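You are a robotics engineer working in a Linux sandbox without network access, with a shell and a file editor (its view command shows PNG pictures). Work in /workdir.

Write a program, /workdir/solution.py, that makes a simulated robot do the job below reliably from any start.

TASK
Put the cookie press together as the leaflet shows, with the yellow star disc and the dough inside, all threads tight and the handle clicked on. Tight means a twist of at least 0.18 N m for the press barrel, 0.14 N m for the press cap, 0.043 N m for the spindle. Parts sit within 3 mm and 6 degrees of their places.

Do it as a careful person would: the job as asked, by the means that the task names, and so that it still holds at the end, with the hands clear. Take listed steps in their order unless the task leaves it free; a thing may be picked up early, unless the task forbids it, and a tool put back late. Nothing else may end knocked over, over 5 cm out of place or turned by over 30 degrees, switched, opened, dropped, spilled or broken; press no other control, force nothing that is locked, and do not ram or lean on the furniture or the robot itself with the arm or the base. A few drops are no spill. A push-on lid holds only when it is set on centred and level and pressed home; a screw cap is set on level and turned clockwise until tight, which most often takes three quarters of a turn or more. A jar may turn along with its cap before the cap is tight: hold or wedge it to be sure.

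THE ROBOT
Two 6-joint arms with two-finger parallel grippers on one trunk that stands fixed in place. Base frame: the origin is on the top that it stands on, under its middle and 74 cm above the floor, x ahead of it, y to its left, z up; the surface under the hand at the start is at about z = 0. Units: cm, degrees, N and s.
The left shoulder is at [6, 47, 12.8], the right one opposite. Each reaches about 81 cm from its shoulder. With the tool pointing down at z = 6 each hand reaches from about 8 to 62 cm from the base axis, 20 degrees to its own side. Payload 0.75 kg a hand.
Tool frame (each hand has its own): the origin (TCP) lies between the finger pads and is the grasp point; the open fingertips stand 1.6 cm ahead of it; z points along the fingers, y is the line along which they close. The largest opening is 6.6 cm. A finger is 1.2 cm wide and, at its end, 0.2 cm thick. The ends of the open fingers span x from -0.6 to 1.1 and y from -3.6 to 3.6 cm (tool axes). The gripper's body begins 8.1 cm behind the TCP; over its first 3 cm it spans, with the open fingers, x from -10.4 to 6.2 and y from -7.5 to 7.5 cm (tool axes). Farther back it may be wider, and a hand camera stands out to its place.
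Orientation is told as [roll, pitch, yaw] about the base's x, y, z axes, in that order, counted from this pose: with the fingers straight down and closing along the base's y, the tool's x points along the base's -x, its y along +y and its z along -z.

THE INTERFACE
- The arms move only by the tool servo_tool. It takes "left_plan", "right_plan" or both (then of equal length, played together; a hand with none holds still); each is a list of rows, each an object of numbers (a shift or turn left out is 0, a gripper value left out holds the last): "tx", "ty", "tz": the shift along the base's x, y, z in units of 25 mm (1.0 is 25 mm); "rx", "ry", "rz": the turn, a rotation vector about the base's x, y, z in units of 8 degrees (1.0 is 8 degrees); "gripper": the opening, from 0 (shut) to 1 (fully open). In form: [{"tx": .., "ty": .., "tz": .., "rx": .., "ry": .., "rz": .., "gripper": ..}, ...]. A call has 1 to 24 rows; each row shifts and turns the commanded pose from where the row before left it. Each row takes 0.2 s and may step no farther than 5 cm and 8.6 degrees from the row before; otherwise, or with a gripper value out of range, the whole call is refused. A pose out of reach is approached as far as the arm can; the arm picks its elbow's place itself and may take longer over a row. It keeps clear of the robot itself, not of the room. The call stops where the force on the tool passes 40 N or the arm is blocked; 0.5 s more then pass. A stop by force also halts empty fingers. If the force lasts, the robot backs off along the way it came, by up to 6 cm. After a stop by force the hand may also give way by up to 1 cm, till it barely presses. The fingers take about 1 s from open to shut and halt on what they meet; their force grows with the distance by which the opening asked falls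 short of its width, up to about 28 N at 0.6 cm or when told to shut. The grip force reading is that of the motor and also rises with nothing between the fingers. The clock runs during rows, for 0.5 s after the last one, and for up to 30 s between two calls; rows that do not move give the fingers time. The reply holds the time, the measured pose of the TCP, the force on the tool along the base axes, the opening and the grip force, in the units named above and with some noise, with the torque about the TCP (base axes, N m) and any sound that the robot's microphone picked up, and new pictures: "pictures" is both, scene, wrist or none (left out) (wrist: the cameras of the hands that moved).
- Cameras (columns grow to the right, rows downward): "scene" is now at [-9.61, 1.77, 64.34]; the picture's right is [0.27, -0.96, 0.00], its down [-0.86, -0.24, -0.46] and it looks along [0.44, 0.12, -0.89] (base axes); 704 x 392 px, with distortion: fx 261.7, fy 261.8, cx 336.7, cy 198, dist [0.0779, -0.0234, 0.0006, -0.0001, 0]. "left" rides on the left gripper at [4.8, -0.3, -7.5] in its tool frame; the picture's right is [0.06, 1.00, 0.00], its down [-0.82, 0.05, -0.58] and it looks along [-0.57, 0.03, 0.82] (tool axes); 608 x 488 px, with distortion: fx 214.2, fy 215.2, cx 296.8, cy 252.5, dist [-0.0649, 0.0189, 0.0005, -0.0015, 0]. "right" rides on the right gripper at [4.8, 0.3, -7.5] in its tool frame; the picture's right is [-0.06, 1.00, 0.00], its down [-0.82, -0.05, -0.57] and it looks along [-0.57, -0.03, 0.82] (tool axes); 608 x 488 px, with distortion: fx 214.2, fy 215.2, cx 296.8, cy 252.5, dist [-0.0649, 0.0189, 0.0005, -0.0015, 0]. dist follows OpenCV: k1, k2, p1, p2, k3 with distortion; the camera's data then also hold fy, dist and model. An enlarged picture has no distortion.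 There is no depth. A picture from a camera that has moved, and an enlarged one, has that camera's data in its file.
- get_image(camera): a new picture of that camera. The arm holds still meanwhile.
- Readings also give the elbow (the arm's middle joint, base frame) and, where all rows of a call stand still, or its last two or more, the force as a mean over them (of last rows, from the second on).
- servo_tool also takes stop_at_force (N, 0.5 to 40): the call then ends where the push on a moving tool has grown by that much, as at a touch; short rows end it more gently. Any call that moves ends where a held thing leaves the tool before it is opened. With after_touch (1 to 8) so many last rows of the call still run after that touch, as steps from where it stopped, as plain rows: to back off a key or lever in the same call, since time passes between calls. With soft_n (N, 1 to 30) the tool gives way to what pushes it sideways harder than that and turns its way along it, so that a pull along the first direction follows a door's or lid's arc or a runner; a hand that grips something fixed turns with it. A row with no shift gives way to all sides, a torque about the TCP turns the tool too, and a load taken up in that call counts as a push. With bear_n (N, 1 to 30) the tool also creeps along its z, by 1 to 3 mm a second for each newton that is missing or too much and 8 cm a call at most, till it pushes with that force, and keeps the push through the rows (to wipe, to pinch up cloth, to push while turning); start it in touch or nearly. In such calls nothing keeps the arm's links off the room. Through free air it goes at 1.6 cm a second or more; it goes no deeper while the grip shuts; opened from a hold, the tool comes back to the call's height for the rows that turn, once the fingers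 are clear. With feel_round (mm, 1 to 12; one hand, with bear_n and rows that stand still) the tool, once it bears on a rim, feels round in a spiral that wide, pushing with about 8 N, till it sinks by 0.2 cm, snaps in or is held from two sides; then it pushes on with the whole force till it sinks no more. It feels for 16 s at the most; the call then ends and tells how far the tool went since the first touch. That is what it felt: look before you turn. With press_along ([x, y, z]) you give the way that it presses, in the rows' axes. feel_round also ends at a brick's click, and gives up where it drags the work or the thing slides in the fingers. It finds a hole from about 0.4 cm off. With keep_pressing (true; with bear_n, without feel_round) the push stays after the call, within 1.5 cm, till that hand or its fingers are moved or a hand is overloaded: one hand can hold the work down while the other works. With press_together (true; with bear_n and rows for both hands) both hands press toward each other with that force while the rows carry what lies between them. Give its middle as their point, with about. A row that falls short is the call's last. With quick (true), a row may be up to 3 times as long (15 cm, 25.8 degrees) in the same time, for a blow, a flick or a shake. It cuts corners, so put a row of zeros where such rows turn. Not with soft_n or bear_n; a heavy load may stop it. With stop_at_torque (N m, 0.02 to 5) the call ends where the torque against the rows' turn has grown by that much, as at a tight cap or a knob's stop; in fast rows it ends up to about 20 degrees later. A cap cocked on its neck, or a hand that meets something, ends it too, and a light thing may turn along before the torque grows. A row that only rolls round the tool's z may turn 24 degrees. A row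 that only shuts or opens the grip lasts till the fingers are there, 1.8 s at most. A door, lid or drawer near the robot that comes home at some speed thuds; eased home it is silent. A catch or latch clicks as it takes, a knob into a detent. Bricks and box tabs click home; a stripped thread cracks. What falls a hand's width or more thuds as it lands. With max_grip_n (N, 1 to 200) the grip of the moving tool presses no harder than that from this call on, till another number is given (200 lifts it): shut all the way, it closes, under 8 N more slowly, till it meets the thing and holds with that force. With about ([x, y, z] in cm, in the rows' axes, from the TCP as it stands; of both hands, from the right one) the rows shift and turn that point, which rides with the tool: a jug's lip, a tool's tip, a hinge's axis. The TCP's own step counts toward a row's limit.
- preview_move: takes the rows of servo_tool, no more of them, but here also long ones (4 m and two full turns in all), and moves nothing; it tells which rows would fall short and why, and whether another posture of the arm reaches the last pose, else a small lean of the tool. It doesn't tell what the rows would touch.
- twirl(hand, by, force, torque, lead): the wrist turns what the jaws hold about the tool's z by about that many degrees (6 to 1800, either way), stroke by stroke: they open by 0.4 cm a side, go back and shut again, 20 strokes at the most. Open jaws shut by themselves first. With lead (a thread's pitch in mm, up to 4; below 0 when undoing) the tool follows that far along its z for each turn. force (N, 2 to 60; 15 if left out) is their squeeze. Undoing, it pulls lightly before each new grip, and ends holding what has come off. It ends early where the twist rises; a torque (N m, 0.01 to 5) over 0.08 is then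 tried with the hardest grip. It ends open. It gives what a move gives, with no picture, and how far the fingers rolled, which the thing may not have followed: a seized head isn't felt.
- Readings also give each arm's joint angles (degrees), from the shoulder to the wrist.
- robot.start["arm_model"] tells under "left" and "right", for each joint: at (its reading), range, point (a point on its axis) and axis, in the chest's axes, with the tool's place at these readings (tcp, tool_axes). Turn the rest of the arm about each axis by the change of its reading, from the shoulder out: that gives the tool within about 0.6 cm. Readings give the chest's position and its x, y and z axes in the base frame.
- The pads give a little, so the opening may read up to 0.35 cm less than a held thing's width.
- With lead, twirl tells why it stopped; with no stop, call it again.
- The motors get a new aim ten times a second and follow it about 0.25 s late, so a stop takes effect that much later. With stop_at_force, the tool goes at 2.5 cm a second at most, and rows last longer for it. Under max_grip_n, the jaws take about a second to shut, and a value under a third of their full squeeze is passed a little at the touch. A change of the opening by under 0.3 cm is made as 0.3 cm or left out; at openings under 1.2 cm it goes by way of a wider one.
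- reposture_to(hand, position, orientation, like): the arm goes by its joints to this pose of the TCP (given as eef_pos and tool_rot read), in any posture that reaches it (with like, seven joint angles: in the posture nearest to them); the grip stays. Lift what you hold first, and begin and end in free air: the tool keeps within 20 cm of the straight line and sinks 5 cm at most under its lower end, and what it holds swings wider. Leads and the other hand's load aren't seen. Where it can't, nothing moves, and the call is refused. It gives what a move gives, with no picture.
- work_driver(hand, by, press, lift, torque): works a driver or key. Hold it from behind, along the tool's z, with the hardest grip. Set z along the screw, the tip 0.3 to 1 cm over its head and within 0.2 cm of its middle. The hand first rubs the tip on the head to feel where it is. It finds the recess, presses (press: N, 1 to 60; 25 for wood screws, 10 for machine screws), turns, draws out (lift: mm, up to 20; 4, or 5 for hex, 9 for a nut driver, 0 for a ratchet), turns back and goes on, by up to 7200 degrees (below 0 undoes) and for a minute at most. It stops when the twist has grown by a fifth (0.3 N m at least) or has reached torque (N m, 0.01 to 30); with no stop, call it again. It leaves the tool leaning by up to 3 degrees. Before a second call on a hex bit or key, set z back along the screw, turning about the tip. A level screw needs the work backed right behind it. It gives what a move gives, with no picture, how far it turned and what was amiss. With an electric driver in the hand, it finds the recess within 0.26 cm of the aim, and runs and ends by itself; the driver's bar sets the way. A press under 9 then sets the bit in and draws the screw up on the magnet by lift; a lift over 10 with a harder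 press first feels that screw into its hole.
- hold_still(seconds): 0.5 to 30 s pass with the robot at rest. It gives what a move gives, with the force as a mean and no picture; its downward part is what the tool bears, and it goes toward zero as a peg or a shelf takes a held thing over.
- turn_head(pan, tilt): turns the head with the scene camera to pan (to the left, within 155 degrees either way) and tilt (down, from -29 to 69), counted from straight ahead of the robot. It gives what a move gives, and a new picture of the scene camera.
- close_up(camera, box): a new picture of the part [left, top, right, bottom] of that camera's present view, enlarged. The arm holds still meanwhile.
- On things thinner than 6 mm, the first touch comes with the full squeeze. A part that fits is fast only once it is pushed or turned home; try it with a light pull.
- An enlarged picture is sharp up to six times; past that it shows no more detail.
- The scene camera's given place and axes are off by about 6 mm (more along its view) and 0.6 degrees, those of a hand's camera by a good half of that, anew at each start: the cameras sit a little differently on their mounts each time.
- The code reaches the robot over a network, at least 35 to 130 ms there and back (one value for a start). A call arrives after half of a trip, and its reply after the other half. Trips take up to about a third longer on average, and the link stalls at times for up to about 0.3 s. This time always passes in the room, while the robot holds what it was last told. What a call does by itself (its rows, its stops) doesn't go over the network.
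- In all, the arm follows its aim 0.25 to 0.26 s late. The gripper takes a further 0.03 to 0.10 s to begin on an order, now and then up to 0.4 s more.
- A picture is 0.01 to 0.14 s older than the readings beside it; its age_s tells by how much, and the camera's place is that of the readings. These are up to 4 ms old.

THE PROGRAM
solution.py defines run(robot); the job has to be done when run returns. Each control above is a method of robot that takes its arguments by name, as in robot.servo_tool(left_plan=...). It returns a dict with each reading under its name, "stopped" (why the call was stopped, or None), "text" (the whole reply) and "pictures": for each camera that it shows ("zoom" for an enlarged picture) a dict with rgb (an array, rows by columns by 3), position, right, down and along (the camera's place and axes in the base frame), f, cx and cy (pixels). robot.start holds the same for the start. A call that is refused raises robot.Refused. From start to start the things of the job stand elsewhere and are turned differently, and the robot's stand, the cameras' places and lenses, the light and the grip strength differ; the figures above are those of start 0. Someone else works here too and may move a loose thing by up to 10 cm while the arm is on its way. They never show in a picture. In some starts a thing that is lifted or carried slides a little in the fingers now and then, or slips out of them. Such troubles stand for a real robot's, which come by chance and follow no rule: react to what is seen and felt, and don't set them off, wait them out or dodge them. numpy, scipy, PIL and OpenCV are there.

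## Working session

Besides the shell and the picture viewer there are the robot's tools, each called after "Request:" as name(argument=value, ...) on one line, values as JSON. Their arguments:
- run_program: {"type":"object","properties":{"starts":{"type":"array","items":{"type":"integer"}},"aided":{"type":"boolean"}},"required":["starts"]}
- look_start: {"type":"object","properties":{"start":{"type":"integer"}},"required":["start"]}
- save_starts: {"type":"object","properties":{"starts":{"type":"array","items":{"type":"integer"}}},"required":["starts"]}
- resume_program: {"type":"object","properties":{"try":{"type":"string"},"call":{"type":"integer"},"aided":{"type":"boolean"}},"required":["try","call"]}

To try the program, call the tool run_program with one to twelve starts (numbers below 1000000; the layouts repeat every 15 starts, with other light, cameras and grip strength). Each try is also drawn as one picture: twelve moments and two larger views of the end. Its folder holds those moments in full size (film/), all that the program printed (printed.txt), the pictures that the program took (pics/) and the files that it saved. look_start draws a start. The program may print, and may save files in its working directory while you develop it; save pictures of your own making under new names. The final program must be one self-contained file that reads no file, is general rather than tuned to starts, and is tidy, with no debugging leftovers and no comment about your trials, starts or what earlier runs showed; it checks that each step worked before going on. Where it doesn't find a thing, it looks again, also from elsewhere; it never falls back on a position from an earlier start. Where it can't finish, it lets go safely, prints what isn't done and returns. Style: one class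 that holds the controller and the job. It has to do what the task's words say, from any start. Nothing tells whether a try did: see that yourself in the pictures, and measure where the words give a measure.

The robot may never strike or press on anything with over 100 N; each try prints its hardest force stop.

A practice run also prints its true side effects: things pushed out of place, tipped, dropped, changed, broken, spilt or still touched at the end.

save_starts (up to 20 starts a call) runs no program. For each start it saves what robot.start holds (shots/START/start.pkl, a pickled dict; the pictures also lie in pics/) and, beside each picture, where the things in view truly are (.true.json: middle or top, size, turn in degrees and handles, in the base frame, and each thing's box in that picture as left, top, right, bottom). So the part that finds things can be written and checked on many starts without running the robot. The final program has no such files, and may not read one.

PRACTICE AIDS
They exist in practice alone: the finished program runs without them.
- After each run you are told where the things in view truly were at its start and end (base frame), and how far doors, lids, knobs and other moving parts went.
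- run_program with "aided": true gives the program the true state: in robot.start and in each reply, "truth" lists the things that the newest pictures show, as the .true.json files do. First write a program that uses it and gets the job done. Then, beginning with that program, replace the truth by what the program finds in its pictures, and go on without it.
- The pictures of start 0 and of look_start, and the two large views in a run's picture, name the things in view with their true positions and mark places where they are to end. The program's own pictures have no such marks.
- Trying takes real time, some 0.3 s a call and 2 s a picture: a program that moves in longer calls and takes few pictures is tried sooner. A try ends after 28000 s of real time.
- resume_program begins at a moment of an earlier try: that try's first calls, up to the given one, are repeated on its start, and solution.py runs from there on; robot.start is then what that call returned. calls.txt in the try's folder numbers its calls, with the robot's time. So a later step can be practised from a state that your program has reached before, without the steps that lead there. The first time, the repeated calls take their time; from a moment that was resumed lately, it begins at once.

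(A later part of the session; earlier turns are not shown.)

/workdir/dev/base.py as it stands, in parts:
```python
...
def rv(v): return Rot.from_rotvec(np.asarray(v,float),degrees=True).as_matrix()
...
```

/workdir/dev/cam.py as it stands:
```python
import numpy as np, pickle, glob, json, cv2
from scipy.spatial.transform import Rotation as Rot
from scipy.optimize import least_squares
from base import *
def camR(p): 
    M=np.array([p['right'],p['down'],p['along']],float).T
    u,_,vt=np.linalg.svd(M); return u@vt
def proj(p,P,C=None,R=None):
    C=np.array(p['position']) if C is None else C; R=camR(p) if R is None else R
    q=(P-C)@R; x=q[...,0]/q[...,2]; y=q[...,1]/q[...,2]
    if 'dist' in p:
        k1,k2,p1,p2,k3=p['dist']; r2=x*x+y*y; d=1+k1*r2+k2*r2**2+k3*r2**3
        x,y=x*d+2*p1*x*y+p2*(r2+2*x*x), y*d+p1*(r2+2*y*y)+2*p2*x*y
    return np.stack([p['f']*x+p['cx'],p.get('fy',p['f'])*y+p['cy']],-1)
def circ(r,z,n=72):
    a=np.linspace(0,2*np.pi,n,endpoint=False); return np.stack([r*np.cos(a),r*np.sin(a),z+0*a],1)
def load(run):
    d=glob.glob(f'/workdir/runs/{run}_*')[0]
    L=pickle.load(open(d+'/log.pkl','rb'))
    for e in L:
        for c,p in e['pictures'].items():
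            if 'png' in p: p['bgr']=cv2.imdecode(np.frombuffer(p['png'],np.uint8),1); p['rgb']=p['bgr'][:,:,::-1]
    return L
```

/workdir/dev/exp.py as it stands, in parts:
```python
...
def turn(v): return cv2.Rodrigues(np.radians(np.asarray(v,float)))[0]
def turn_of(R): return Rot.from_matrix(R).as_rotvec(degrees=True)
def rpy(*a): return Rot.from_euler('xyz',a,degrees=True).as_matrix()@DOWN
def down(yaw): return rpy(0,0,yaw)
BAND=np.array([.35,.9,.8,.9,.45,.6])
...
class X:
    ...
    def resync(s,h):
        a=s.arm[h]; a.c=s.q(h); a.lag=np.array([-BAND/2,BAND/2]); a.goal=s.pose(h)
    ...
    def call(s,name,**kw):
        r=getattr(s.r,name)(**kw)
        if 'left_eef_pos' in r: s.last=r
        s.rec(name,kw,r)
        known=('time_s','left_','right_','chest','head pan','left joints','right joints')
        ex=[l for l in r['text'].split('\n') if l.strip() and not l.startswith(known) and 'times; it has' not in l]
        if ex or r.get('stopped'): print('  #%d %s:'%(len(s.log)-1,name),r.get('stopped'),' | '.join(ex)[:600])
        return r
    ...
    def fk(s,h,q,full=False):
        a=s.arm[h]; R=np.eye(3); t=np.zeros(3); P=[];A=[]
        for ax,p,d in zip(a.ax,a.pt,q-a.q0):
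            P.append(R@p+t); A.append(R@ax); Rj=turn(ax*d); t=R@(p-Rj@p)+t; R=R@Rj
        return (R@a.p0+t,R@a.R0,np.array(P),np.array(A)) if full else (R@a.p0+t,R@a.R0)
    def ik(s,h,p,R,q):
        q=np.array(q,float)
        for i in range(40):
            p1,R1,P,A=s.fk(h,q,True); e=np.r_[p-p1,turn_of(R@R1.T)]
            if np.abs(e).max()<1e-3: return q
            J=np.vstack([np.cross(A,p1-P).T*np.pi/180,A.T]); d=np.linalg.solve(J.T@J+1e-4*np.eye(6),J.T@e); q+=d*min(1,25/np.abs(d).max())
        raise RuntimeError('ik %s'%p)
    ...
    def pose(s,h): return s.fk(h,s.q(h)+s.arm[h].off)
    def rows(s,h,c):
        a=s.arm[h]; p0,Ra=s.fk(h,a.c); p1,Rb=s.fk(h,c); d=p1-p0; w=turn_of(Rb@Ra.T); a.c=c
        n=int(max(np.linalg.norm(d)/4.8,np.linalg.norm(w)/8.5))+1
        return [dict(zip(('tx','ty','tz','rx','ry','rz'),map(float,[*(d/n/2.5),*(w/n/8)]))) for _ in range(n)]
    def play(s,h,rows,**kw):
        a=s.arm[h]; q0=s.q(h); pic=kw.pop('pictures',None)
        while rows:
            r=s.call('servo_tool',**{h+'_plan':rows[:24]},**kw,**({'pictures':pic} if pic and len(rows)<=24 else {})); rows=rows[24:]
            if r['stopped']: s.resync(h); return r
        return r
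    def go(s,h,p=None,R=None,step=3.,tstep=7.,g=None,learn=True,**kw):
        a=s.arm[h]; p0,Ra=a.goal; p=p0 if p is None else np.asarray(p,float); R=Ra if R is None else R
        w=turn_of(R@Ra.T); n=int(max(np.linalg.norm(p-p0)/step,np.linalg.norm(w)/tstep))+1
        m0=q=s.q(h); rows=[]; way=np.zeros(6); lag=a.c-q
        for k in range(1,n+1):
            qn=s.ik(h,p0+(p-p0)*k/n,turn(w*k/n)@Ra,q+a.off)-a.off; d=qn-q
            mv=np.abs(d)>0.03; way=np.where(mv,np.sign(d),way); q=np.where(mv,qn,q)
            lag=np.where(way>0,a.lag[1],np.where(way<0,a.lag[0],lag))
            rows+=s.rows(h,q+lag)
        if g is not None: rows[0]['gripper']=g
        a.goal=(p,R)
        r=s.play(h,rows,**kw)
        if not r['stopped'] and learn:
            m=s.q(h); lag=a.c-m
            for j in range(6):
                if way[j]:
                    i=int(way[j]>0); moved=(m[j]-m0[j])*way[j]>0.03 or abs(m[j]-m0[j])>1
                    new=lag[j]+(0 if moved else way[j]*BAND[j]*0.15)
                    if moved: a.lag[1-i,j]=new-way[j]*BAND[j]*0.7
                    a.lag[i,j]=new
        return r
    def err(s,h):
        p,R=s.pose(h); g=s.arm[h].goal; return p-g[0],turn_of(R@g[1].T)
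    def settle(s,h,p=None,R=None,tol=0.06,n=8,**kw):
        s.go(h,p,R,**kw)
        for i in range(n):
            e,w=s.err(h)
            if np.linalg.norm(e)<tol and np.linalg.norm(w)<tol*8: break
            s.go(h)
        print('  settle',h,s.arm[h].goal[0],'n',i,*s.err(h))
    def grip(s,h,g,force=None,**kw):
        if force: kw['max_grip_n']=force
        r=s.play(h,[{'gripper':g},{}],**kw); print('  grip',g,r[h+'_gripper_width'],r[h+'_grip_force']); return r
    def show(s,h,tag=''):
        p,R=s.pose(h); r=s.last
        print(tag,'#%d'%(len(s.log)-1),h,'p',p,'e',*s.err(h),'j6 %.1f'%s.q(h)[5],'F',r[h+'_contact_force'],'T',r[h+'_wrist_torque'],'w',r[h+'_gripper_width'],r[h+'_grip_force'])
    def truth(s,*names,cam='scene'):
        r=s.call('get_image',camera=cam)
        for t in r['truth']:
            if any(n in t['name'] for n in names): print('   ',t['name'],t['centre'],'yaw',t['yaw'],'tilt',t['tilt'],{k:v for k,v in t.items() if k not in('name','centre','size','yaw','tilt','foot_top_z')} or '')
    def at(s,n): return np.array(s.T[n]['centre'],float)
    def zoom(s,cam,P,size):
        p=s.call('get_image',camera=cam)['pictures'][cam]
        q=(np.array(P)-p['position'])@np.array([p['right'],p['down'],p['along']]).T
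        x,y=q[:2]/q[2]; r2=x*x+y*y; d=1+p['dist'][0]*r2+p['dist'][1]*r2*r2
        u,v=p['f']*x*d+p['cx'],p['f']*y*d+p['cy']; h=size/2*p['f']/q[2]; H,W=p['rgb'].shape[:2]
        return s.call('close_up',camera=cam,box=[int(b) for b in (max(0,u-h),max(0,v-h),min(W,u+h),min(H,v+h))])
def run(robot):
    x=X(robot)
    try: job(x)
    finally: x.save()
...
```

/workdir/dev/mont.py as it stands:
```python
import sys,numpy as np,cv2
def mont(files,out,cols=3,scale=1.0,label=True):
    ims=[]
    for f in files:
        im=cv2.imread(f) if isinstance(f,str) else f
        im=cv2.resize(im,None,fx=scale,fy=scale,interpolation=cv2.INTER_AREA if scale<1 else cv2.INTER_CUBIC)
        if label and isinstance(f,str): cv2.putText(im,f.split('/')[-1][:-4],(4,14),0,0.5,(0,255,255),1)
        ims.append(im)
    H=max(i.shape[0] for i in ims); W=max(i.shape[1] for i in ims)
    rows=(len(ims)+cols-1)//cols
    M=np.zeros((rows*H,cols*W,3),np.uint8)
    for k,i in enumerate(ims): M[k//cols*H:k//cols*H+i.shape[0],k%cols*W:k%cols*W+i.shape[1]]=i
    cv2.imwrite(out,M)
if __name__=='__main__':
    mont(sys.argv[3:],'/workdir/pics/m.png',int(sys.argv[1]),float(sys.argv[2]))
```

```bash
cd /workdir/dev; sed -i "s/ and 'times; it has' not in l\]/ and 'times; it has' not in l and l!='taken']/" exp.py; cat > a6.py <<'EOF'
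from cam import *; from kin import *
import sys
L=load(sys.argv[1]); h=sys.argv[2]; a,b=int(sys.argv[3]),int(sys.argv[4])
K=Kin(L[0]['arm_model'][h]); pc,Rc=np.array(L[0][h+'_eef_pos']),rpy(*L[0][h+'_tool_rot']); qp=qmp=K.q0
for i,e in enumerate(L):
    if h+'_plan' not in e['kw']: continue
    for r in e['kw'][h+'_plan']:
        pc=pc+2.5*np.array([r.get(k,0) for k in('tx','ty','tz')]); Rc=rv(8*np.array([r.get(k,0) for k in('rx','ry','rz')]))@Rc
    q=np.array(e[h+'_joint angles'])[JI]; qm=K.ik(np.array(e[h+'_eef_pos']),rpy(*e[h+'_tool_rot']),q); qc=K.ik(pc,Rc,q)
    if a<=i<=b: print(i,'dc',(qc-qp),'dm',(qm-qmp),'c-m',(qc-qm))
    qp=qc; qmp=qm
EOF
python3 a6.py 006 left 3 52 | sed 's/  */ /g'
```

```text
3 dc [-0.54 3.39 3.61 0.93 -7.05 -0.13] dm [-0.34 3.35 2.64 0.96 -6.85 -0.59] c-m [ 0.38 0.56 0.39 -0.88 -1.07 0.91]
4 dc [ 0.29 0.04 0.41 -1.29 -0.19 0.88] dm [-0.03 0.15 0.59 -0.74 -0.66 0.39] c-m [ 0.71 0.45 0.22 -1.42 -0.6 1.4 ]
5 dc [ 0.13 -0.74 -0.73 0.71 0.78 0.07] dm [ 0.12 0.05 -0.13 0.13 0.77 -0.06] c-m [ 0.72 -0.34 -0.39 -0.84 -0.6 1.53]
6 dc [-0.28 -0.3 -0.05 -0.68 -0.62 0.22] dm [-0.04 -0.2 -0.05 -0.11 -0.05 0.42] c-m [ 0.48 -0.45 -0.39 -1.41 -1.18 1.33]
7 dc [ 0. 0.66 -0. 0.69 -0.26 -0.71] dm [-0.21 -0.07 0.01 0.02 -0.57 -0.43] c-m [ 0.69 0.29 -0.39 -0.75 -0.87 1.05]
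8 dc [0.25 0.24 0. 0.17 0.62 0.56] dm [ 0.08 0.09 -0.08 0.33 0.53 0.38] c-m [ 0.87 0.43 -0.31 -0.9 -0.78 1.22]
9 dc [ 0.14 -0. 0.56 -0.92 -0.54 -0.67] dm [ 0.22 -0.04 0.05 -0.53 -0.39 -0.58] c-m [ 0.79 0.47 0.2 -1.3 -0.92 1.13]
10 dc [-0.32 0.01 0.03 0.86 0.48 0.75] dm [0.01 0.1 0.01 0.21 0.46 0.79] c-m [ 0.46 0.38 0.23 -0.65 -0.9 1.09]
11 dc [-0.14 -0.68 0. 0. -0.61 -0.88] dm [-0.09 -0.01 0.01 0.33 -0.5 -0.78] c-m [ 0.41 -0.29 0.22 -0.98 -1.01 0.99]
14 dc [ 0. 3.62 2.11 -0.61 -4.76 0.74] dm [-0.01 2.79 1.94 -0.67 -4.78 0.99] c-m [ 0.42 0.54 0.38 -0.91 -0.99 0.75]
15 dc [ 0. 0.16 0.04 0.99 0. -1.08] dm [-0.02 0.22 0.14 0.75 -0.22 -1.01] c-m [ 0.43 0.48 0.28 -0.67 -0.77 0.67]
16 dc [-0. -0.69 -0.66 -1.02 0.34 0.77] dm [ 0.1 -0.02 -0.08 -0.59 0.34 0.39] c-m [ 0.33 -0.2 -0.3 -1.1 -0.77 1.05]
17 dc [ 0. -0.18 0. 0.83 -0.41 -0.46] dm [-0.08 -0.09 0. 0.55 -0.25 -0.44] c-m [ 0.42 -0.29 -0.3 -0.82 -0.93 1.03]
18 dc [ 0. 0.67 -0. -0.98 0.47 0.82] dm [-0.19 0.05 -0.11 -0.22 0.21 0.15] c-m [ 0.6 0.32 -0.19 -1.58 -0.67 1.69]
19 dc [ 0.25 -0. 0.54 -0.14 -0.37 0.24] dm [-0.02 -0.02 0.12 -0.29 -0.14 0.37] c-m [ 0.87 0.34 0.22 -1.43 -0.9 1.56]
20 dc [ 0.26 0. -0.59 0.79 0.4 -0.55] dm [ 0.57 0.04 -0.05 -0.09 0.13 0.23] c-m [ 0.56 0.3 -0.32 -0.56 -0.63 0.79]
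21 dc [-0.61 -0.64 0. 0.38 -0.36 -0.45] dm [-0.6 -0.04 0.06 0.92 -0.12 -0.79] c-m [ 0.55 -0.29 -0.38 -1.1 -0.88 1.14]
22 dc [ 0.48 -0. 0.01 -1.31 0.39 0.86] dm [ 0.18 0.03 -0.01 -0.92 0.09 0.38] c-m [ 0.85 -0.32 -0.36 -1.49 -0.58 1.62]
25 dc [ 0. 0. -0. 0. -0. 0.] dm [ 0.19 0.04 -0.17 -0.34 0.31 0.31] c-m [ 0.65 -0.36 -0.19 -1.15 -0.9 1.3 ]
27 dc [-0.19 -7.4 -6.47 0.88 13.71 -0.37] dm [ 0.04 -7.32 -5.94 0.41 12.96 0.1 ] c-m [ 0.42 -0.43 -0.72 -0.68 -0.14 0.84]
31 dc [-28.66 27.82 -34.36 0.21 7.26 70.97] dm [-28. 27.08 -33.75 -0.3 6.24 71.81] c-m [-0.24 0.3 -1.33 -0.17 0.87 -0. ]
32 dc [-0.6 3.06 3.76 0.66 -6.06 -2.04] dm [-0.5 3.02 2.75 0.33 -5.36 -1.63] c-m [-0.33 0.35 -0.32 0.17 0.17 -0.41]
33 dc [-0.1 0.05 0.44 0.2 -0.39 -0. ] dm [-0.17 0.03 0.6 0.34 -0.61 -0.03] c-m [-0.25 0.37 -0.48 0.04 0.4 -0.38]
34 dc [ 0.32 -0. -0.72 -0.76 0.54 0.43] dm [-0.03 0.12 -0.13 -0.36 0.49 -0.06] c-m [ 0.1 0.25 -1.07 -0.37 0.45 0.11]
35 dc [ 0.16 -0.63 0. 0.86 -0.58 0.19] dm [ 0.25 0. -0.09 0.47 -0.3 0.44] c-m [ 0.01 -0.38 -0.98 0.02 0.17 -0.14]
36 dc [-0.39 -0.24 0.53 -0.87 0.35 -0.76] dm [-0.23 0.03 0.15 -0.33 -0.18 -0.98] c-m [-0.15 -0.65 -0.59 -0.51 0.7 0.09]
37 dc [ 0.33 -0.27 -0.64 0.72 0.28 1.07] dm [ 0. -0.04 0.06 0.22 0.08 0.8 ] c-m [ 0.18 -0.88 -1.3 -0.01 0.9 0.35]
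38 dc [ 0.14 -0.1 -0.26 -0.75 0.13 -0.58] dm [ 0.23 0.01 -0.04 -0.45 0.11 -0.07] c-m [ 0.1 -0.99 -1.52 -0.31 0.92 -0.16]
39 dc [-0.38 -0.24 -0.1 0.96 0. -0.09] dm [-0.01 -0.11 -0.4 0.46 0.33 -0.21] c-m [-0.28 -1.12 -1.22 0.19 0.59 -0.03]
40 dc [-0.18 0. 0.86 -0.76 -0.3 0.54] dm [-0.41 -0.16 0.01 -0.22 0.04 0.19] c-m [-0.05 -0.97 -0.37 -0.35 0.26 0.32]
44 dc [ 0.53 1.99 1.61 0.72 -2.97 -0.48] dm [ 0.36 0.67 1.6 0.38 -3.06 0.06] c-m [ 0.12 0.35 -0.36 -0.01 0.34 -0.22]
45 dc [-0.33 0.85 -0.67 -0.92 0.47 -0.21] dm [-0.09 0.55 -0.01 -0.47 -0.05 -0.35] c-m [-0.12 0.65 -1.01 -0.46 0.86 -0.08]
46 dc [-0. 0.3 -0.22 0.81 0.27 0.65] dm [-0.05 0.44 -0.01 0.3 0.38 0.31] c-m [-0.07 0.5 -1.22 0.05 0.75 0.27]
47 dc [ 0.25 -0.78 -0.2 -0.75 -0.49 -0.49] dm [ 0.06 0.01 -0.38 -0.44 0.06 -0.03] c-m [ 0.12 -0.28 -1.04 -0.26 0.2 -0.2 ]
48 dc [ 0. -0.29 0.86 0.95 -0.3 -0.14] dm [ 0.02 0. 0.11 0.94 -0.47 -0.44] c-m [ 0.1 -0.57 -0.29 -0.24 0.37 0.1 ]
49 dc [ 0. -0.29 0.19 -1.25 0.55 0.81] dm [ 0.16 -0.03 0.26 -0.93 0.03 0.62] c-m [-0.06 -0.84 -0.36 -0.55 0.9 0.29]
50 dc [-0.25 -0.13 -0.63 0.95 0.28 -0.65] dm [-0.04 -0.06 0.04 0.32 0.54 -0.4 ] c-m [-0.27 -0.9 -1.03 0.08 0.63 0.03]
51 dc [-0.14 -0.06 -0.23 0. -0.65 0.59] dm [-0.34 0.01 -0.01 0.26 -0.49 0.13] c-m [-0.07 -0.97 -1.24 -0.18 0.47 0.49]
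52 dc [ 0.44 -0.21 -0.22 -0.63 0.47 0.04] dm [ 0.1 -0.14 -0.1 -0.46 0.12 0.43] c-m [ 0.27 -1.03 -1.36 -0.35 0.82 0.1 ]
```

```bash
cd /workdir; sed -i 's/^BAND=.*/BAND=np.array([.3,1.0,.8,.45,.35,.3])/' dev/exp.py; cat dev/exp.py > solution.py; cat >> solution.py <<'EOF'
def nudge(x,h,dq):
    a=x.arm[h]; m0=x.q(h); way=np.sign(dq)*(np.abs(dq)>0.025)
    c=np.where(way>0,m0+dq+a.lag[1],np.where(way<0,m0+dq+a.lag[0],a.c))
    x.play(h,x.rows(h,c)); m=x.q(h); lag=a.c-m
    for j in range(6):
        if way[j]:
            i=int(way[j]>0); moved=(m[j]-m0[j])*way[j]>0.04
            a.lag[i,j]=lag[j]+(0 if moved else way[j]*BAND[j]*0.15)
            if moved: a.lag[1-i,j]=lag[j]-way[j]*max(BAND[j]*0.7,0)
def jac(x,h):
    p1,R1,P,A=x.fk(h,x.q(h)+x.arm[h].off,True); return np.vstack([np.cross(A,p1-P).T*np.pi/180,A.T])
import itertools
def step(x,h,var,st):
    e,w=x.err(h); J=jac(x,h); dq=np.zeros(6); a=x.arm[h]
    if var=='A': dq[:3]=np.linalg.solve(J[:3,:3],-e); nudge(x,h,dq)
    if var=='B':
        W=np.array([1,1,.5,.06,.06,.02]); best=None; lag=a.c-x.q(h)
        for n in (1,2,3):
            for S in itertools.combinations((0,1,2,3,4),n):
                S=list(S); d=np.linalg.lstsq(J[:,S]*W[:,None],-np.r_[e,w]*W,rcond=None)[0]
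                slack=np.abs(np.where(d>0,a.lag[1,S],a.lag[0,S])-lag[S])*np.linalg.norm(J[:3,S],axis=0)
                cost=np.linalg.norm((J[:,S]@d+np.r_[e,w])*W)+0.12*slack.sum()+0.005*n
                if best is None or cost<best[0]: best=(cost,S,d)
        dq[best[1]]=best[2]; nudge(x,h,dq)
    if var=='C':
        p,R=x.fk(h,a.c); g=1.0
        if 'e' in st and np.linalg.norm(e-st['e'])<0.3*np.linalg.norm(e): g=max(1,0.15/np.linalg.norm(e))
        st['e']=e; x.play(h,x.rows(h,x.ik(h,p-g*e,R,a.c)))
def job(x):
    h='left'; rng=np.random.default_rng(0)
    x.go(h,(20,28,20),down(-90))
    T=[np.array([rng.uniform(12,24),rng.uniform(0,20),rng.uniform(10,18)]) for i in range(6)]; Y=rng.uniform(-150,-30,6)
    for var in 'ABC':
        for t,y in zip(T,Y):
            x.go(h,t+3*UP,down(y)); x.go(h,t); E=[x.err(h)]; st={}
            for i in range(6): step(x,h,var,st); E.append(x.err(h))
            x.go(h,t-UP*1.0,step=0.35); e2=x.err(h)
            print(var,'xy',np.array([np.linalg.norm(e[0][:2]) for e in E]),'z',np.array([e[0][2] for e in E]),'rot %.1f %.1f'%(np.linalg.norm(E[0][1]),np.linalg.norm(E[-1][1])),'down',e2[0])
EOF
```

```text
(no output)
```

Request:
run_program(starts=[0], aided=true)

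```text
start 0: the program ran to its end; ended at 159 s after 163 calls; force stops 0; side effects: none; picture: runs/007_start0/film.png
truly, at the start (base frame, cm): press foot ring middle [16.3, 6.3, 1.4], turned -105.0 degrees; star disc middle [-0.5, 21.3, 2.4], turned -69.0 degrees; dough log middle [11.2, 30.2, 3.6], turned -85.0 degrees; piston middle [19.3, -5.3, 1.4], turned -88.0 degrees; press barrel middle [19.2, 19.3, 2.5], turned -171.0 degrees; press cap middle [4.5, -26.0, 1.3], turned -122.0 degrees; spindle middle [18.4, -12.6, 5.8], turned -94.0 degrees; press handle middle [30.5, -0.5, 1.2], turned -127.0 degrees; dough saucer middle [20.5, 33.0, 0.4], turned -90.0 degrees; leaflet middle [47.1, -15.8, 13.3], turned -90.0 degrees; flower disc middle [-0.6, 29.1, 2.4], turned -89.0 degrees; spindle block middle [18.4, -12.6, 1.8], turned -94.0 degrees
truly, at the end (base frame, cm): press foot ring middle [16.3, 6.3, 1.4], turned -105.0 degrees; star disc middle [-0.5, 21.3, 2.4], turned -69.0 degrees; dough log middle [11.2, 30.2, 3.6], turned -85.0 degrees; piston middle [19.3, -5.3, 1.4], turned -88.0 degrees; press barrel middle [19.2, 19.3, 2.5], turned -171.0 degrees; press cap middle [4.5, -26.0, 1.3], turned -122.0 degrees; spindle middle [18.4, -12.6, 5.8], turned -94.0 degrees; press handle middle [30.5, -0.5, 1.2], turned -127.0 degrees; ribbon disc middle [-0.3, 13.5, 2.4], turned -49.0 degrees; disc board middle [-0.5, 21.3, 1.1], turned -89.0 degrees; dough saucer middle [20.5, 33.0, 0.4], turned -90.0 degrees; flower disc middle [-0.6, 29.1, 2.4], turned -89.0 degrees; spindle block middle [18.4, -12.6, 1.8], turned -94.0 degrees; leaflet middle [47.1, -15.8, 13.3], turned -90.0 degrees
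A xy [0.18 0.07 0.06 0.08 0.07 0.04 0.05] z [ 0.19 -0.04 -0.09 -0.06  0.05 -0.08 -0.11] rot 0.5 0.5 down [-0.16  0.25  0.01]
A xy [0.17 0.11 0.08 0.07 0.04 0.04 0.03] z [ 0.22 -0.15 -0.03 -0.02  0.13  0.1  -0.05] rot 0.2 0.8 down [-0.02 -0.13  0.09]
A xy [0.08 0.03 0.03 0.06 0.06 0.03 0.02] z [ 0.37 -0.1  -0.11 -0.01 -0.01  0.06 -0.  ] rot 0.6 0.5 down [ 0.1  -0.08  0.39]
A xy [0.07 0.12 0.13 0.06 0.04 0.04 0.08] z [-0.02 -0.19  0.05 -0.06  0.05  0.07 -0.01] rot 0.4 0.4 down [-0.12 -0.02  0.1 ]
A xy [0.21 0.05 0.03 0.14 0.03 0.14 0.07] z [ 0.43 -0.11 -0.15 -0.39 -0.27  0.03  0.24] rot 0.7 0.4 down [-0.09 -0.17  0.29]
A xy [0.25 0.17 0.04 0.01 0.01 0.01 0.11] z [ 0.32 -0.26 -0.19  0.16  0.16 -0.04  0.06] rot 0.4 0.5 down [ 0.08 -0.14  0.18]
B xy [0.2  0.09 0.04 0.04 0.04 0.07 0.07] z [ 0.27 -0.25 -0.26 -0.23  0.04  0.11  0.11] rot 0.1 0.7 down [-0.15 -0.16  0.52]
B xy [0.12 0.07 0.03 0.1  0.12 0.09 0.1 ] z [ 0.23 -0.12 -0.22 -0.23  0.08  0.03 -0.12] rot 0.3 0.6 down [-0.02 -0.01  0.18]
B xy [0.2  0.16 0.16 0.12 0.13 0.22 0.08] z [ 0.33 -0.18 -0.15 -0.14  0.03  0.05  0.12] rot 0.2 0.5 down [ 0.11 -0.11  0.31]
B xy [0.01 0.04 0.07 0.01 0.04 0.19 0.14] z [ 0.21 -0.08 -0.19 -0.28 -0.14 -0.11 -0.04] rot 0.3 0.5 down [ 0.2  -0.13  0.44]
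B xy [0.21 0.15 0.16 0.14 0.07 0.1  0.19] z [ 0.06 -0.11 -0.16 -0.01  0.03  0.06  0.07] rot 0.6 0.9 down [-0.07  0.05 -0.42]
B xy [0.12 0.07 0.05 0.02 0.02 0.02 0.08] z [ 0.21 -0.15 -0.19  0.01  0.01  0.01  0.08] rot 0.4 0.8 down [ 0.04 -0.13  0.34]
C xy [0.21 0.15 0.08 0.16 0.22 0.05 0.1 ] z [ 0.15 -0.2  -0.2  -0.17 -0.11  0.2   0.13] rot 0.2 0.6 down [-0.11  0.    0.04]
C xy [0.11 0.01 0.01 0.08 0.19 0.08 0.04] z [ 0.31 -0.11 -0.13 -0.12 -0.09 -0.04  0.02] rot 0.3 0.4 down [-0.08  0.02 -0.11]
C xy [0.11 0.08 0.08 0.05 0.13 0.13 0.06] z [ 0.28 -0.12 -0.13 -0.12 -0.12  0.01  0.02] rot 0.5 0.8 down [ 0.05 -0.07 -0.01]
C xy [0.14 0.14 0.1  0.07 0.11 0.15 0.06] z [ 0.12 -0.01 -0.11 -0.11 -0.11 -0.15 -0.03] rot 0.3 0.5 down [ 0.02  0.05 -0.05]
C xy [0.2  0.06 0.08 0.22 0.04 0.14 0.1 ] z [ 0.29 -0.34 -0.37 -0.24  0.45  0.38 -0.09] rot 0.5 0.4 down [ 0.    0.08 -0.08]
C xy [0.13 0.12 0.12 0.11 0.11 0.15 0.17] z [ 0.1  -0.1  -0.1  -0.11 -0.11 -0.12 -0.07] rot 0.3 0.6 down [-0.06 -0.11 -0.04]
```

```bash
cd /workdir; python3 - <<'EOF'
s=open('dev/exp.py').read()
a=s.index("    def go(s,h"); b=s.index("    def err(s,h)")
s=s[:a]+'''    def go(s,h,p=None,R=None,step=3.,tstep=7.,g=None,learn=True,**kw):
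        a=s.arm[h]; p0,Ra=a.goal; p=p0 if p is None else np.asarray(p,float); R=Ra if R is None else R
        w=turn_of(R@Ra.T); n=int(max(np.linalg.norm(p-p0)/step,np.linalg.norm(w)/tstep))+1
        m0=q=s.q(h); rows=[]; way=np.zeros(6); lag=a.c-q
        for k in range(1,n+1):
            qn=s.ik(h,p0+(p-p0)*k/n,turn(w*k/n)@Ra,q+a.off)-a.off; d=qn-q
            mv=np.abs(d)>0.1; way=np.where(mv,np.sign(d),way); q=np.where(mv,qn,q)
            lag=np.where(way>0,a.lag[1],np.where(way<0,a.lag[0],lag))
            rows+=s.rows(h,q+lag)
        if g is not None: rows[0]['gripper']=g
        a.goal=(p,R)
        r=s.play(h,rows+[{}],**kw)
        if not r['stopped'] and learn: s.learn(h,m0,way)
        return r
    def learn(s,h,m0,way):
        a=s.arm[h]; m=s.q(h); lag=a.c-m
        for j in np.nonzero(way)[0]:
            i=int(way[j]>0); moved=(m[j]-m0[j])*way[j]>0.04 or abs(m[j]-m0[j])>1
            a.lag[i,j]=lag[j]+(0 if moved else way[j]*BAND[j]*0.15)
            if moved: a.lag[1-i,j]=lag[j]-way[j]*BAND[j]*0.8
    def nudge(s,h,p,R,**kw):
        a=s.arm[h]; m0=s.q(h); p1,R1,P,A=s.fk(h,m0+a.off,True); a.goal=(np.asarray(p,float),R)
        W=np.array([1,1,.7,.12,.12,.03]); J=np.vstack([np.cross(A,p1-P).T*np.pi/180,A.T])*W[:,None]; e=np.r_[p-p1,turn_of(R@R1.T)]*W
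        free=np.ones(6,bool); lag=a.c-m0
        while True:
            dq=np.zeros(6); dq[free]=np.linalg.lstsq(J[:,free],e,rcond=None)[0]
            slack=np.abs(np.where(dq>0,a.lag[1],a.lag[0])-lag)
            need=np.array([.025,.04,.04,.3,.06,.5])+slack*np.array([.05,.25,.2,.5,.3,.5])
            worth=np.where(free,np.abs(dq)/need,9)
            if worth.min()>=1: break
            free[worth.argmin()]=False
            if not free.any(): return s.last
        way=np.sign(dq); c=np.where(way>0,m0+dq+a.lag[1],np.where(way<0,m0+dq+a.lag[0],a.c))
        r=s.play(h,s.rows(h,c),**kw)
        if not r['stopped']: s.learn(h,m0,way)
        return r
    def creep(s,h,p,R=None,step=0.4,tol=0.06,v=False):
        p0,Ra=s.arm[h].goal; p=np.asarray(p,float); R=Ra if R is None else R; n=int(np.linalg.norm(p-p0)/step)+1; E=[]
        for k in range(1,n+1):
            s.nudge(h,p0+(p-p0)*k/n,R); E.append(s.err(h)[0])
        for i in range(4):
            if np.linalg.norm(s.err(h)[0]*[1,1,.5])<tol: break
            s.nudge(h,p,R); E.append(s.err(h)[0])
        E=np.array(E); print('  creep',h,p,'xy',np.hypot(E[:,0],E[:,1]),'z',E[:,2],'rot',s.err(h)[1])
'''+s[b:]
s=s.replace("def run(robot):",'''def frame(z,x):
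    z=np.array(z,float); z/=np.linalg.norm(z); x=np.array(x,float); x-=z*(x@z); x/=np.linalg.norm(x); return np.c_[x,np.cross(z,x),z]
def run(robot):''')
open('dev/exp.py','w').write(s)
EOF
cat dev/exp.py > solution.py; cat >> solution.py <<'EOF'
def job(x):
    h='left'; d=x.at('star disc'); ring=x.at('press foot ring')
    x.go(h,(20,28,20),down(-90))
    x.go(h,(d[0],d[1],9),down(-179)); x.go(h,(d[0],d[1],6))
    x.creep(h,(d[0],d[1],2.2+1.6),step=0.7)
    x.grip(h,0,15)
    x.go(h,(d[0],d[1],10))
    x.go(h,(ring[0],ring[1],10),down(-80)); x.go(h,(ring[0],ring[1],6.5))
    x.creep(h,(ring[0],ring[1],4.45)); x.truth('star','ring')
    x.grip(h,0.9); x.truth('star','ring')
    x.go(h,(ring[0],ring[1],13),g=1)
    # barrel
    b=x.at('press barrel'); a=-np.array([np.cos(np.radians(9)),np.sin(np.radians(9)),0]); al=np.radians(45)
    Rg=frame(-UP*np.cos(al)+a*np.sin(al),-UP)
    x.go(h,(b[0]+3,b[1],16),down(-171)); x.go(h,b-Rg[:,2]*4+UP*6,Rg); x.show(h); print(x.q(h))
    x.go(h,b+UP*4); x.zoom(h,b,14); x.creep(h,b+UP*0.2,step=1); x.truth('barrel')
    x.grip(h,0,28); x.truth('barrel'); x.zoom(h,b,14)
    x.go(h,b+UP*9); x.truth('barrel')
    Rv=turn(np.cross(a,-UP)*90)@Rg
    x.go(h,b+UP*10,Rv); x.truth('barrel'); x.show(h); print(x.q(h)); x.zoom(h,b+UP*5,14)
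    x.go(h,(b[0],b[1],7)); x.creep(h,(b[0],b[1],5.2)); x.truth('barrel'); x.show(h)
    x.grip(h,1); x.truth('barrel')
    x.go(h,np.array((b[0],b[1],5.2))-Rv[:,2]*6); x.go(h,x.arm[h].goal[0]+UP*8); x.go(h,(b[0],b[1],17),down(-150)); x.truth('barrel'); x.zoom(h,(b[0],b[1],8),14)
EOF
```

```text
(no output)
```

Request:
run_program(starts=[0], aided=true)

```text
start 0: the program ran to its end; ended at 58 s after 57 calls; force stops 0; side effects: none; picture: runs/008_start0/film.png
truly, at the start (base frame, cm): press foot ring middle [16.3, 6.3, 1.4], turned -105.0 degrees; star disc middle [-0.5, 21.3, 2.4], turned -69.0 degrees; dough log middle [11.2, 30.2, 3.6], turned -85.0 degrees; piston middle [19.3, -5.3, 1.4], turned -88.0 degrees; press barrel middle [19.2, 19.3, 2.5], turned -171.0 degrees; press cap middle [4.5, -26.0, 1.3], turned -122.0 degrees; spindle middle [18.4, -12.6, 5.8], turned -94.0 degrees; press handle middle [30.5, -0.5, 1.2], turned -127.0 degrees; dough saucer middle [20.5, 33.0, 0.4], turned -90.0 degrees; leaflet middle [47.1, -15.8, 13.3], turned -90.0 degrees; flower disc middle [-0.6, 29.1, 2.4], turned -89.0 degrees; spindle block middle [18.4, -12.6, 1.8], turned -94.0 degrees
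truly, at the end (base frame, cm): press foot ring middle [16.3, 6.3, 1.4], turned -105.0 degrees; star disc middle [16.3, 6.2, 1.6], turned 24.0 degrees; dough log middle [11.2, 30.2, 3.6], turned -85.0 degrees; piston middle [19.3, -5.3, 1.4], turned -88.0 degrees; press barrel middle [19.1, 19.2, 5.3], turned -167.0 degrees; press cap middle [4.5, -26.0, 1.3], turned -122.0 degrees; spindle middle [18.4, -12.6, 5.8], turned -94.0 degrees; press handle middle [30.5, -0.5, 1.2], turned -127.0 degrees; dough saucer middle [20.5, 33.0, 0.4], turned -90.0 degrees; ribbon disc middle [-0.3, 13.5, 2.4], turned -49.0 degrees; disc board middle [-0.5, 21.3, 1.1], turned -89.0 degrees; flower disc middle [-0.6, 29.1, 2.4], turned -89.0 degrees; leaflet middle [47.1, -15.8, 13.3], turned -90.0 degrees; spindle block middle [18.4, -12.6, 1.8], turned -94.0 degrees
  creep left [-0.5 21.3  3.8] xy [0.07 0.03 0.1  0.09 0.03] z [-0.01  0.06  0.05  0.02 -0.06] rot [ 0.3   0.22 -0.07]
  grip 0 4.8 13.5
  creep left [16.3   6.3   4.45] xy [0.01 0.04 0.09 0.06 0.04 0.03] z [ 0.03  0.08  0.01 -0.02 -0.02 -0.03] rot [0.09 0.04 0.29]
    press foot ring [16.3, 6.3, 1.4] yaw -105.0 tilt 0 
    star disc [16.3, 6.2, 3.1] yaw 26.0 tilt 1 
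  grip 0.9 5.97 0.0
    press foot ring [16.3, 6.3, 1.4] yaw -105.0 tilt 0 
 #24 left p [21.94 19.94 11.25] e [-0.06  0.2  -0.08] [ 0.11 -0.34  0.01] j6 -137.7 F [-6.7, 5.8, -1.7] T [0.04, -0.31, 0.08] w 6.57 0.0
[  40.11   13.86  106.37   32.27   92.15 -137.73]
  creep left [19.2 19.3  2.7] xy [0.2  0.07 0.04 0.04] z [ 0.01 -0.06 -0.05  0.04] rot [-0.14 -0.12 -0.8 ]
    press barrel [19.2, 19.3, 2.5] yaw -171.0 tilt 90 
  grip 0 4.83 27.9
    press barrel [19.2, 19.3, 2.5] yaw 99.0 tilt 90 
    press barrel [19.3, 19.2, 11.2] yaw -73.0 tilt 89 
    press barrel [18.8, 19.2, 12.8] yaw -168.0 tilt 177 
 #40 left p [18.82 19.27 12.74] e [-0.38 -0.03  0.24] [-1.17  2.   -1.09] j6 -59.2 F [0.8, -0.3, 3.7] T [-0.17, 0.21, -0.09] w 4.77 26.2
[ 91.56  -3.77 125.54 -44.62  72.2  -59.17]
  creep left [19.2 19.3  5.2] xy [0.06 0.12 0.05 0.13 0.01] z [-0.07 -0.04 -0.03 -0.02 -0.01] rot [-0.17  0.17  0.53]
    press barrel [19.2, 19.3, 5.3] yaw -167.0 tilt 179 
 #49 left p [19.2  19.29  5.19] e [-0.   -0.01 -0.01] [-0.17  0.17  0.53] j6 -45.1 F [-1.7, -1.1, 3.8] T [0.17, 0.0, 0.22] w 4.77 26.5
  grip 1 6.57 0.0
    press barrel [19.1, 19.2, 5.3] yaw -167.0 tilt 180 
    press barrel [19.1, 19.2, 5.3] yaw -167.0 tilt 180
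```

```bash
cd /workdir/dev; cat > zs.py <<'EOF'
from cam import *
from mont import mont
import sys
L=load(sys.argv[1]); cols=int(sys.argv[2]); sc=float(sys.argv[3]); sel=sys.argv[4:]
ims=[]
for i,e in enumerate(L):
    for c,p in e['pictures'].items():
        if (not sel and c=='zoom') or str(i) in sel or c in sel:
            im=p['bgr'].astype(float); im=np.clip(im*135/np.percentile(im,70),0,255).astype(np.uint8); cv2.putText(im,str(i),(5,25),0,.8,(0,255,255),2); ims.append(im)
mont(ims,'../pics/m.png',cols,sc)
EOF
python3 zs.py 008 3 0.8; cat ../runs/008_start0/calls.txt | tail -2
```

```text
56 58.0 s get_image
57 58.0 s close_up
```

View /workdir/pics/m.png

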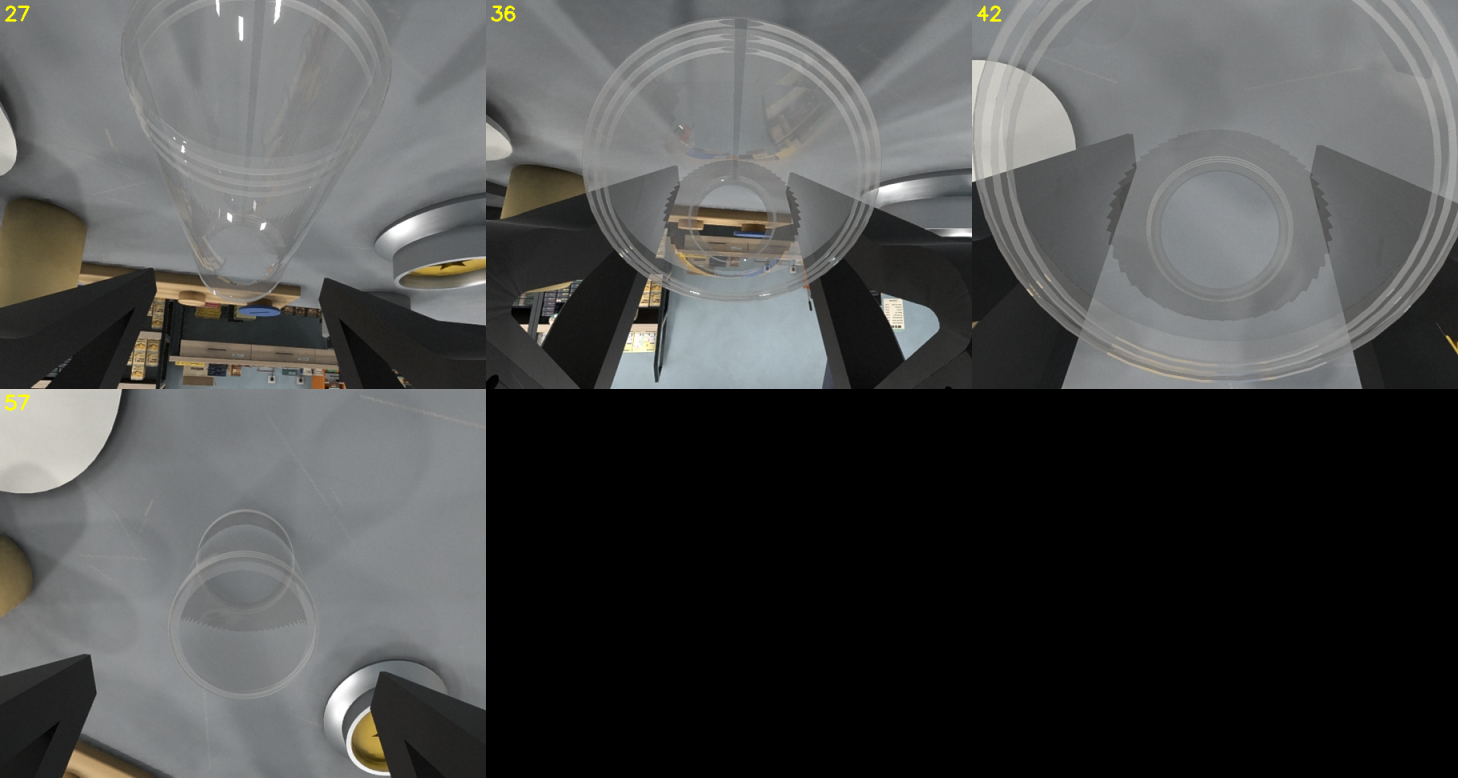

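```bash
cd /workdir; cat dev/exp.py > solution.py; cat >> solution.py <<'EOF'
def job(x):
    h='left'; x.truth('barrel'); ring=x.at('press foot ring'); b=x.at('press barrel')
    x.go(h,(b[0],b[1],15),down(-60)); x.go(h,(b[0],b[1],13)); x.creep(h,(b[0],b[1],9.5),step=1); x.grip(h,0,200); x.truth('barrel')
    x.go(h,(b[0],b[1],15)); x.go(h,(ring[0],ring[1],15),down(60)); x.go(h,(ring[0],ring[1],13.5)); x.truth('barrel'); x.show(h)
    o=x.at('press barrel')-x.pose(h)[0]; print(o)
    x.creep(h,(ring[0]-o[0],ring[1]-o[1],12.3)); x.truth('barrel','ring'); x.zoom(h,ring+UP*2,12)
    for z in (12.0,11.7,11.4,11.1):
        x.nudge(h,np.array((ring[0]-o[0],ring[1]-o[1],z)),x.arm[h].goal[1]); x.show(h); x.truth('barrel','ring')
    print('MARK',len(x.log)-1)
    for i in range(14):
        x.call('servo_tool',left_plan=[{'rz':-0.8}]*3,bear_n=6); x.resync(h); x.show(h); x.truth('barrel','ring')
EOF
```

```text
(no output)
```

Request:
resume_program(try="008_start0", call=57, aided=true)

```text
start 0: the program ran to its end; ended at 102 s after 60 calls; force stops 0; side effects: press barrel is still touched; picture: runs/009_start0/film.png
truly, at the start (base frame, cm): press foot ring middle [16.3, 6.3, 1.4], turned -105.0 degrees; star disc middle [-0.5, 21.3, 2.4], turned -69.0 degrees; dough log middle [11.2, 30.2, 3.6], turned -85.0 degrees; piston middle [19.3, -5.3, 1.4], turned -88.0 degrees; press barrel middle [19.2, 19.3, 2.5], turned -171.0 degrees; press cap middle [4.5, -26.0, 1.3], turned -122.0 degrees; spindle middle [18.4, -12.6, 5.8], turned -94.0 degrees; press handle middle [30.5, -0.5, 1.2], turned -127.0 degrees; dough saucer middle [20.5, 33.0, 0.4], turned -90.0 degrees; leaflet middle [47.1, -15.8, 13.3], turned -90.0 degrees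; flower disc middle [-0.6, 29.1, 2.4], turned -89.0 degrees; spindle block middle [18.4, -12.6, 1.8], turned -94.0 degrees
truly, at the end (base frame, cm): press foot ring middle [16.3, 6.1, 1.4], turned -110.0 degrees; star disc middle [16.4, 6.1, 1.6], turned 119.0 degrees; dough log middle [11.2, 30.2, 3.6], turned -85.0 degrees; piston middle [19.3, -5.3, 1.4], turned -88.0 degrees; press barrel middle [16.4, 6.0, 7.1], turned 47.0 degrees; press cap middle [4.5, -26.0, 1.3], turned -122.0 degrees; spindle middle [18.4, -12.6, 5.8], turned -94.0 degrees; press handle middle [30.5, -0.5, 1.2], turned -127.0 degrees; ribbon disc middle [-0.3, 13.5, 2.4], turned -49.0 degrees; spindle block middle [18.4, -12.6, 1.8], turned -94.0 degrees; disc board middle [-0.5, 21.3, 1.1], turned -89.0 degrees; dough saucer middle [20.5, 33.0, 0.4], turned -90.0 degrees; flower disc middle [-0.6, 29.1, 2.4], turned -89.0 degrees; leaflet middle [47.1, -15.8, 13.3], turned -90.0 degrees
80 
 #39 left p [16.2   6.11 11.26] e [0. 0. 0.] [0. 0. 0.] j6 60.9 F [0.0, 2.7, 5.7] T [-0.12, -0.04, 0.09] w 4.83 27.6
    press foot ring [16.3, 6.1, 1.4] yaw -109.0 tilt 0 
    press barrel [16.2, 6.1, 7.1] yaw -121.0 tilt 180 
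 #41 left p [16.21  6.13 11.26] e [0. 0. 0.] [0. 0. 0.] j6 41.6 F [-1.6, 2.7, 9.3] T [0.34, 0.02, 0.09] w 4.83 26.7
    press foot ring [16.3, 6.1, 1.4] yaw -109.0 tilt 0 
    press barrel [16.2, 6.1, 7.1] yaw -140.0 tilt 180 
 #43 left p [16.2   6.18 11.25] e [0. 0. 0.] [0. 0. 0.] j6 22.5 F [-2.3, 6.9, 7.4] T [0.05, -0.06, 0.16] w 4.83 27.4
    press foot ring [16.3, 6.1, 1.4] yaw -109.0 tilt 0 
    press barrel [16.2, 6.1, 7.1] yaw -159.0 tilt 180 
 #45 left p [16.3   6.14 11.23] e [0. 0. 0.] [0. 0. 0.] j6 3.3 F [-1.3, 3.9, 11.0] T [0.27, 0.06, 0.12] w 4.83 27.0
    press foot ring [16.3, 6.1, 1.4] yaw -109.0 tilt 0 
    press barrel [16.3, 6.1, 7.1] yaw -179.0 tilt 180 
 #47 left p [16.34  6.21 11.25] e [0. 0. 0.] [0. 0. 0.] j6 -15.8 F [-2.0, 6.6, 6.0] T [-0.02, 0.02, 0.11] w 4.83 27.1
    press foot ring [16.3, 6.1, 1.4] yaw -109.0 tilt 0 
    press barrel [16.3, 6.2, 7.1] yaw 162.0 tilt 180 
 #49 left p [16.32  6.19 11.25] e [0. 0. 0.] [0. 0. 0.] j6 -34.8 F [-1.7, 3.6, 8.6] T [0.25, 0.02, 0.13] w 4.83 27.3
    press foot ring [16.3, 6.1, 1.4] yaw -109.0 tilt 0 
    press barrel [16.3, 6.1, 7.1] yaw 143.0 tilt 180 
 #51 left p [16.35  6.16 11.25] e [0. 0. 0.] [0. 0. 0.] j6 -53.7 F [1.1, 1.3, 8.1] T [0.2, 0.01, 0.11] w 4.83 27.2
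    press foot ring [16.3, 6.1, 1.4] yaw -109.0 tilt 0 
    press barrel [16.3, 6.1, 7.1] yaw 124.0 tilt 180 
 #53 left p [16.38  6.12 11.24] e [0. 0. 0.] [0. 0. 0.] j6 -72.7 F [1.1, -0.1, 8.8] T [0.18, 0.04, 0.09] w 4.83 27.3
    press foot ring [16.3, 6.1, 1.4] yaw -109.0 tilt 0 
    press barrel [16.3, 6.1, 7.1] yaw 105.0 tilt 180 
 #55 left p [16.4   6.07 11.24] e [0. 0. 0.] [0. 0. 0.] j6 -91.7 F [0.7, -2.0, 10.1] T [0.2, 0.05, 0.1] w 4.83 27.5
    press foot ring [16.3, 6.1, 1.4] yaw -109.0 tilt 0 
    press barrel [16.3, 6.1, 7.1] yaw 86.0 tilt 180 
 #57 left p [16.43  6.01 11.24] e [0. 0. 0.] [0. 0. 0.] j6 -110.5 F [1.5, -5.2, 8.5] T [0.12, -0.01, 0.1] w 4.83 27.0
    press foot ring [16.3, 6.1, 1.4] yaw -110.0 tilt 0 
    press barrel [16.4, 6.0, 7.1] yaw 67.0 tilt 180 
 #59 left p [16.44  5.96 11.25] e [0. 0. 0.] [0. 0. 0.] j6 -130.0 F [1.1, -5.1, 9.0] T [0.07, 0.08, 0.13] w 4.83 27.1
    press foot ring [16.3, 6.1, 1.4] yaw -110.0 tilt 0 
    press barrel [16.4, 6.0, 7.1] yaw 47.0 tilt 180
```

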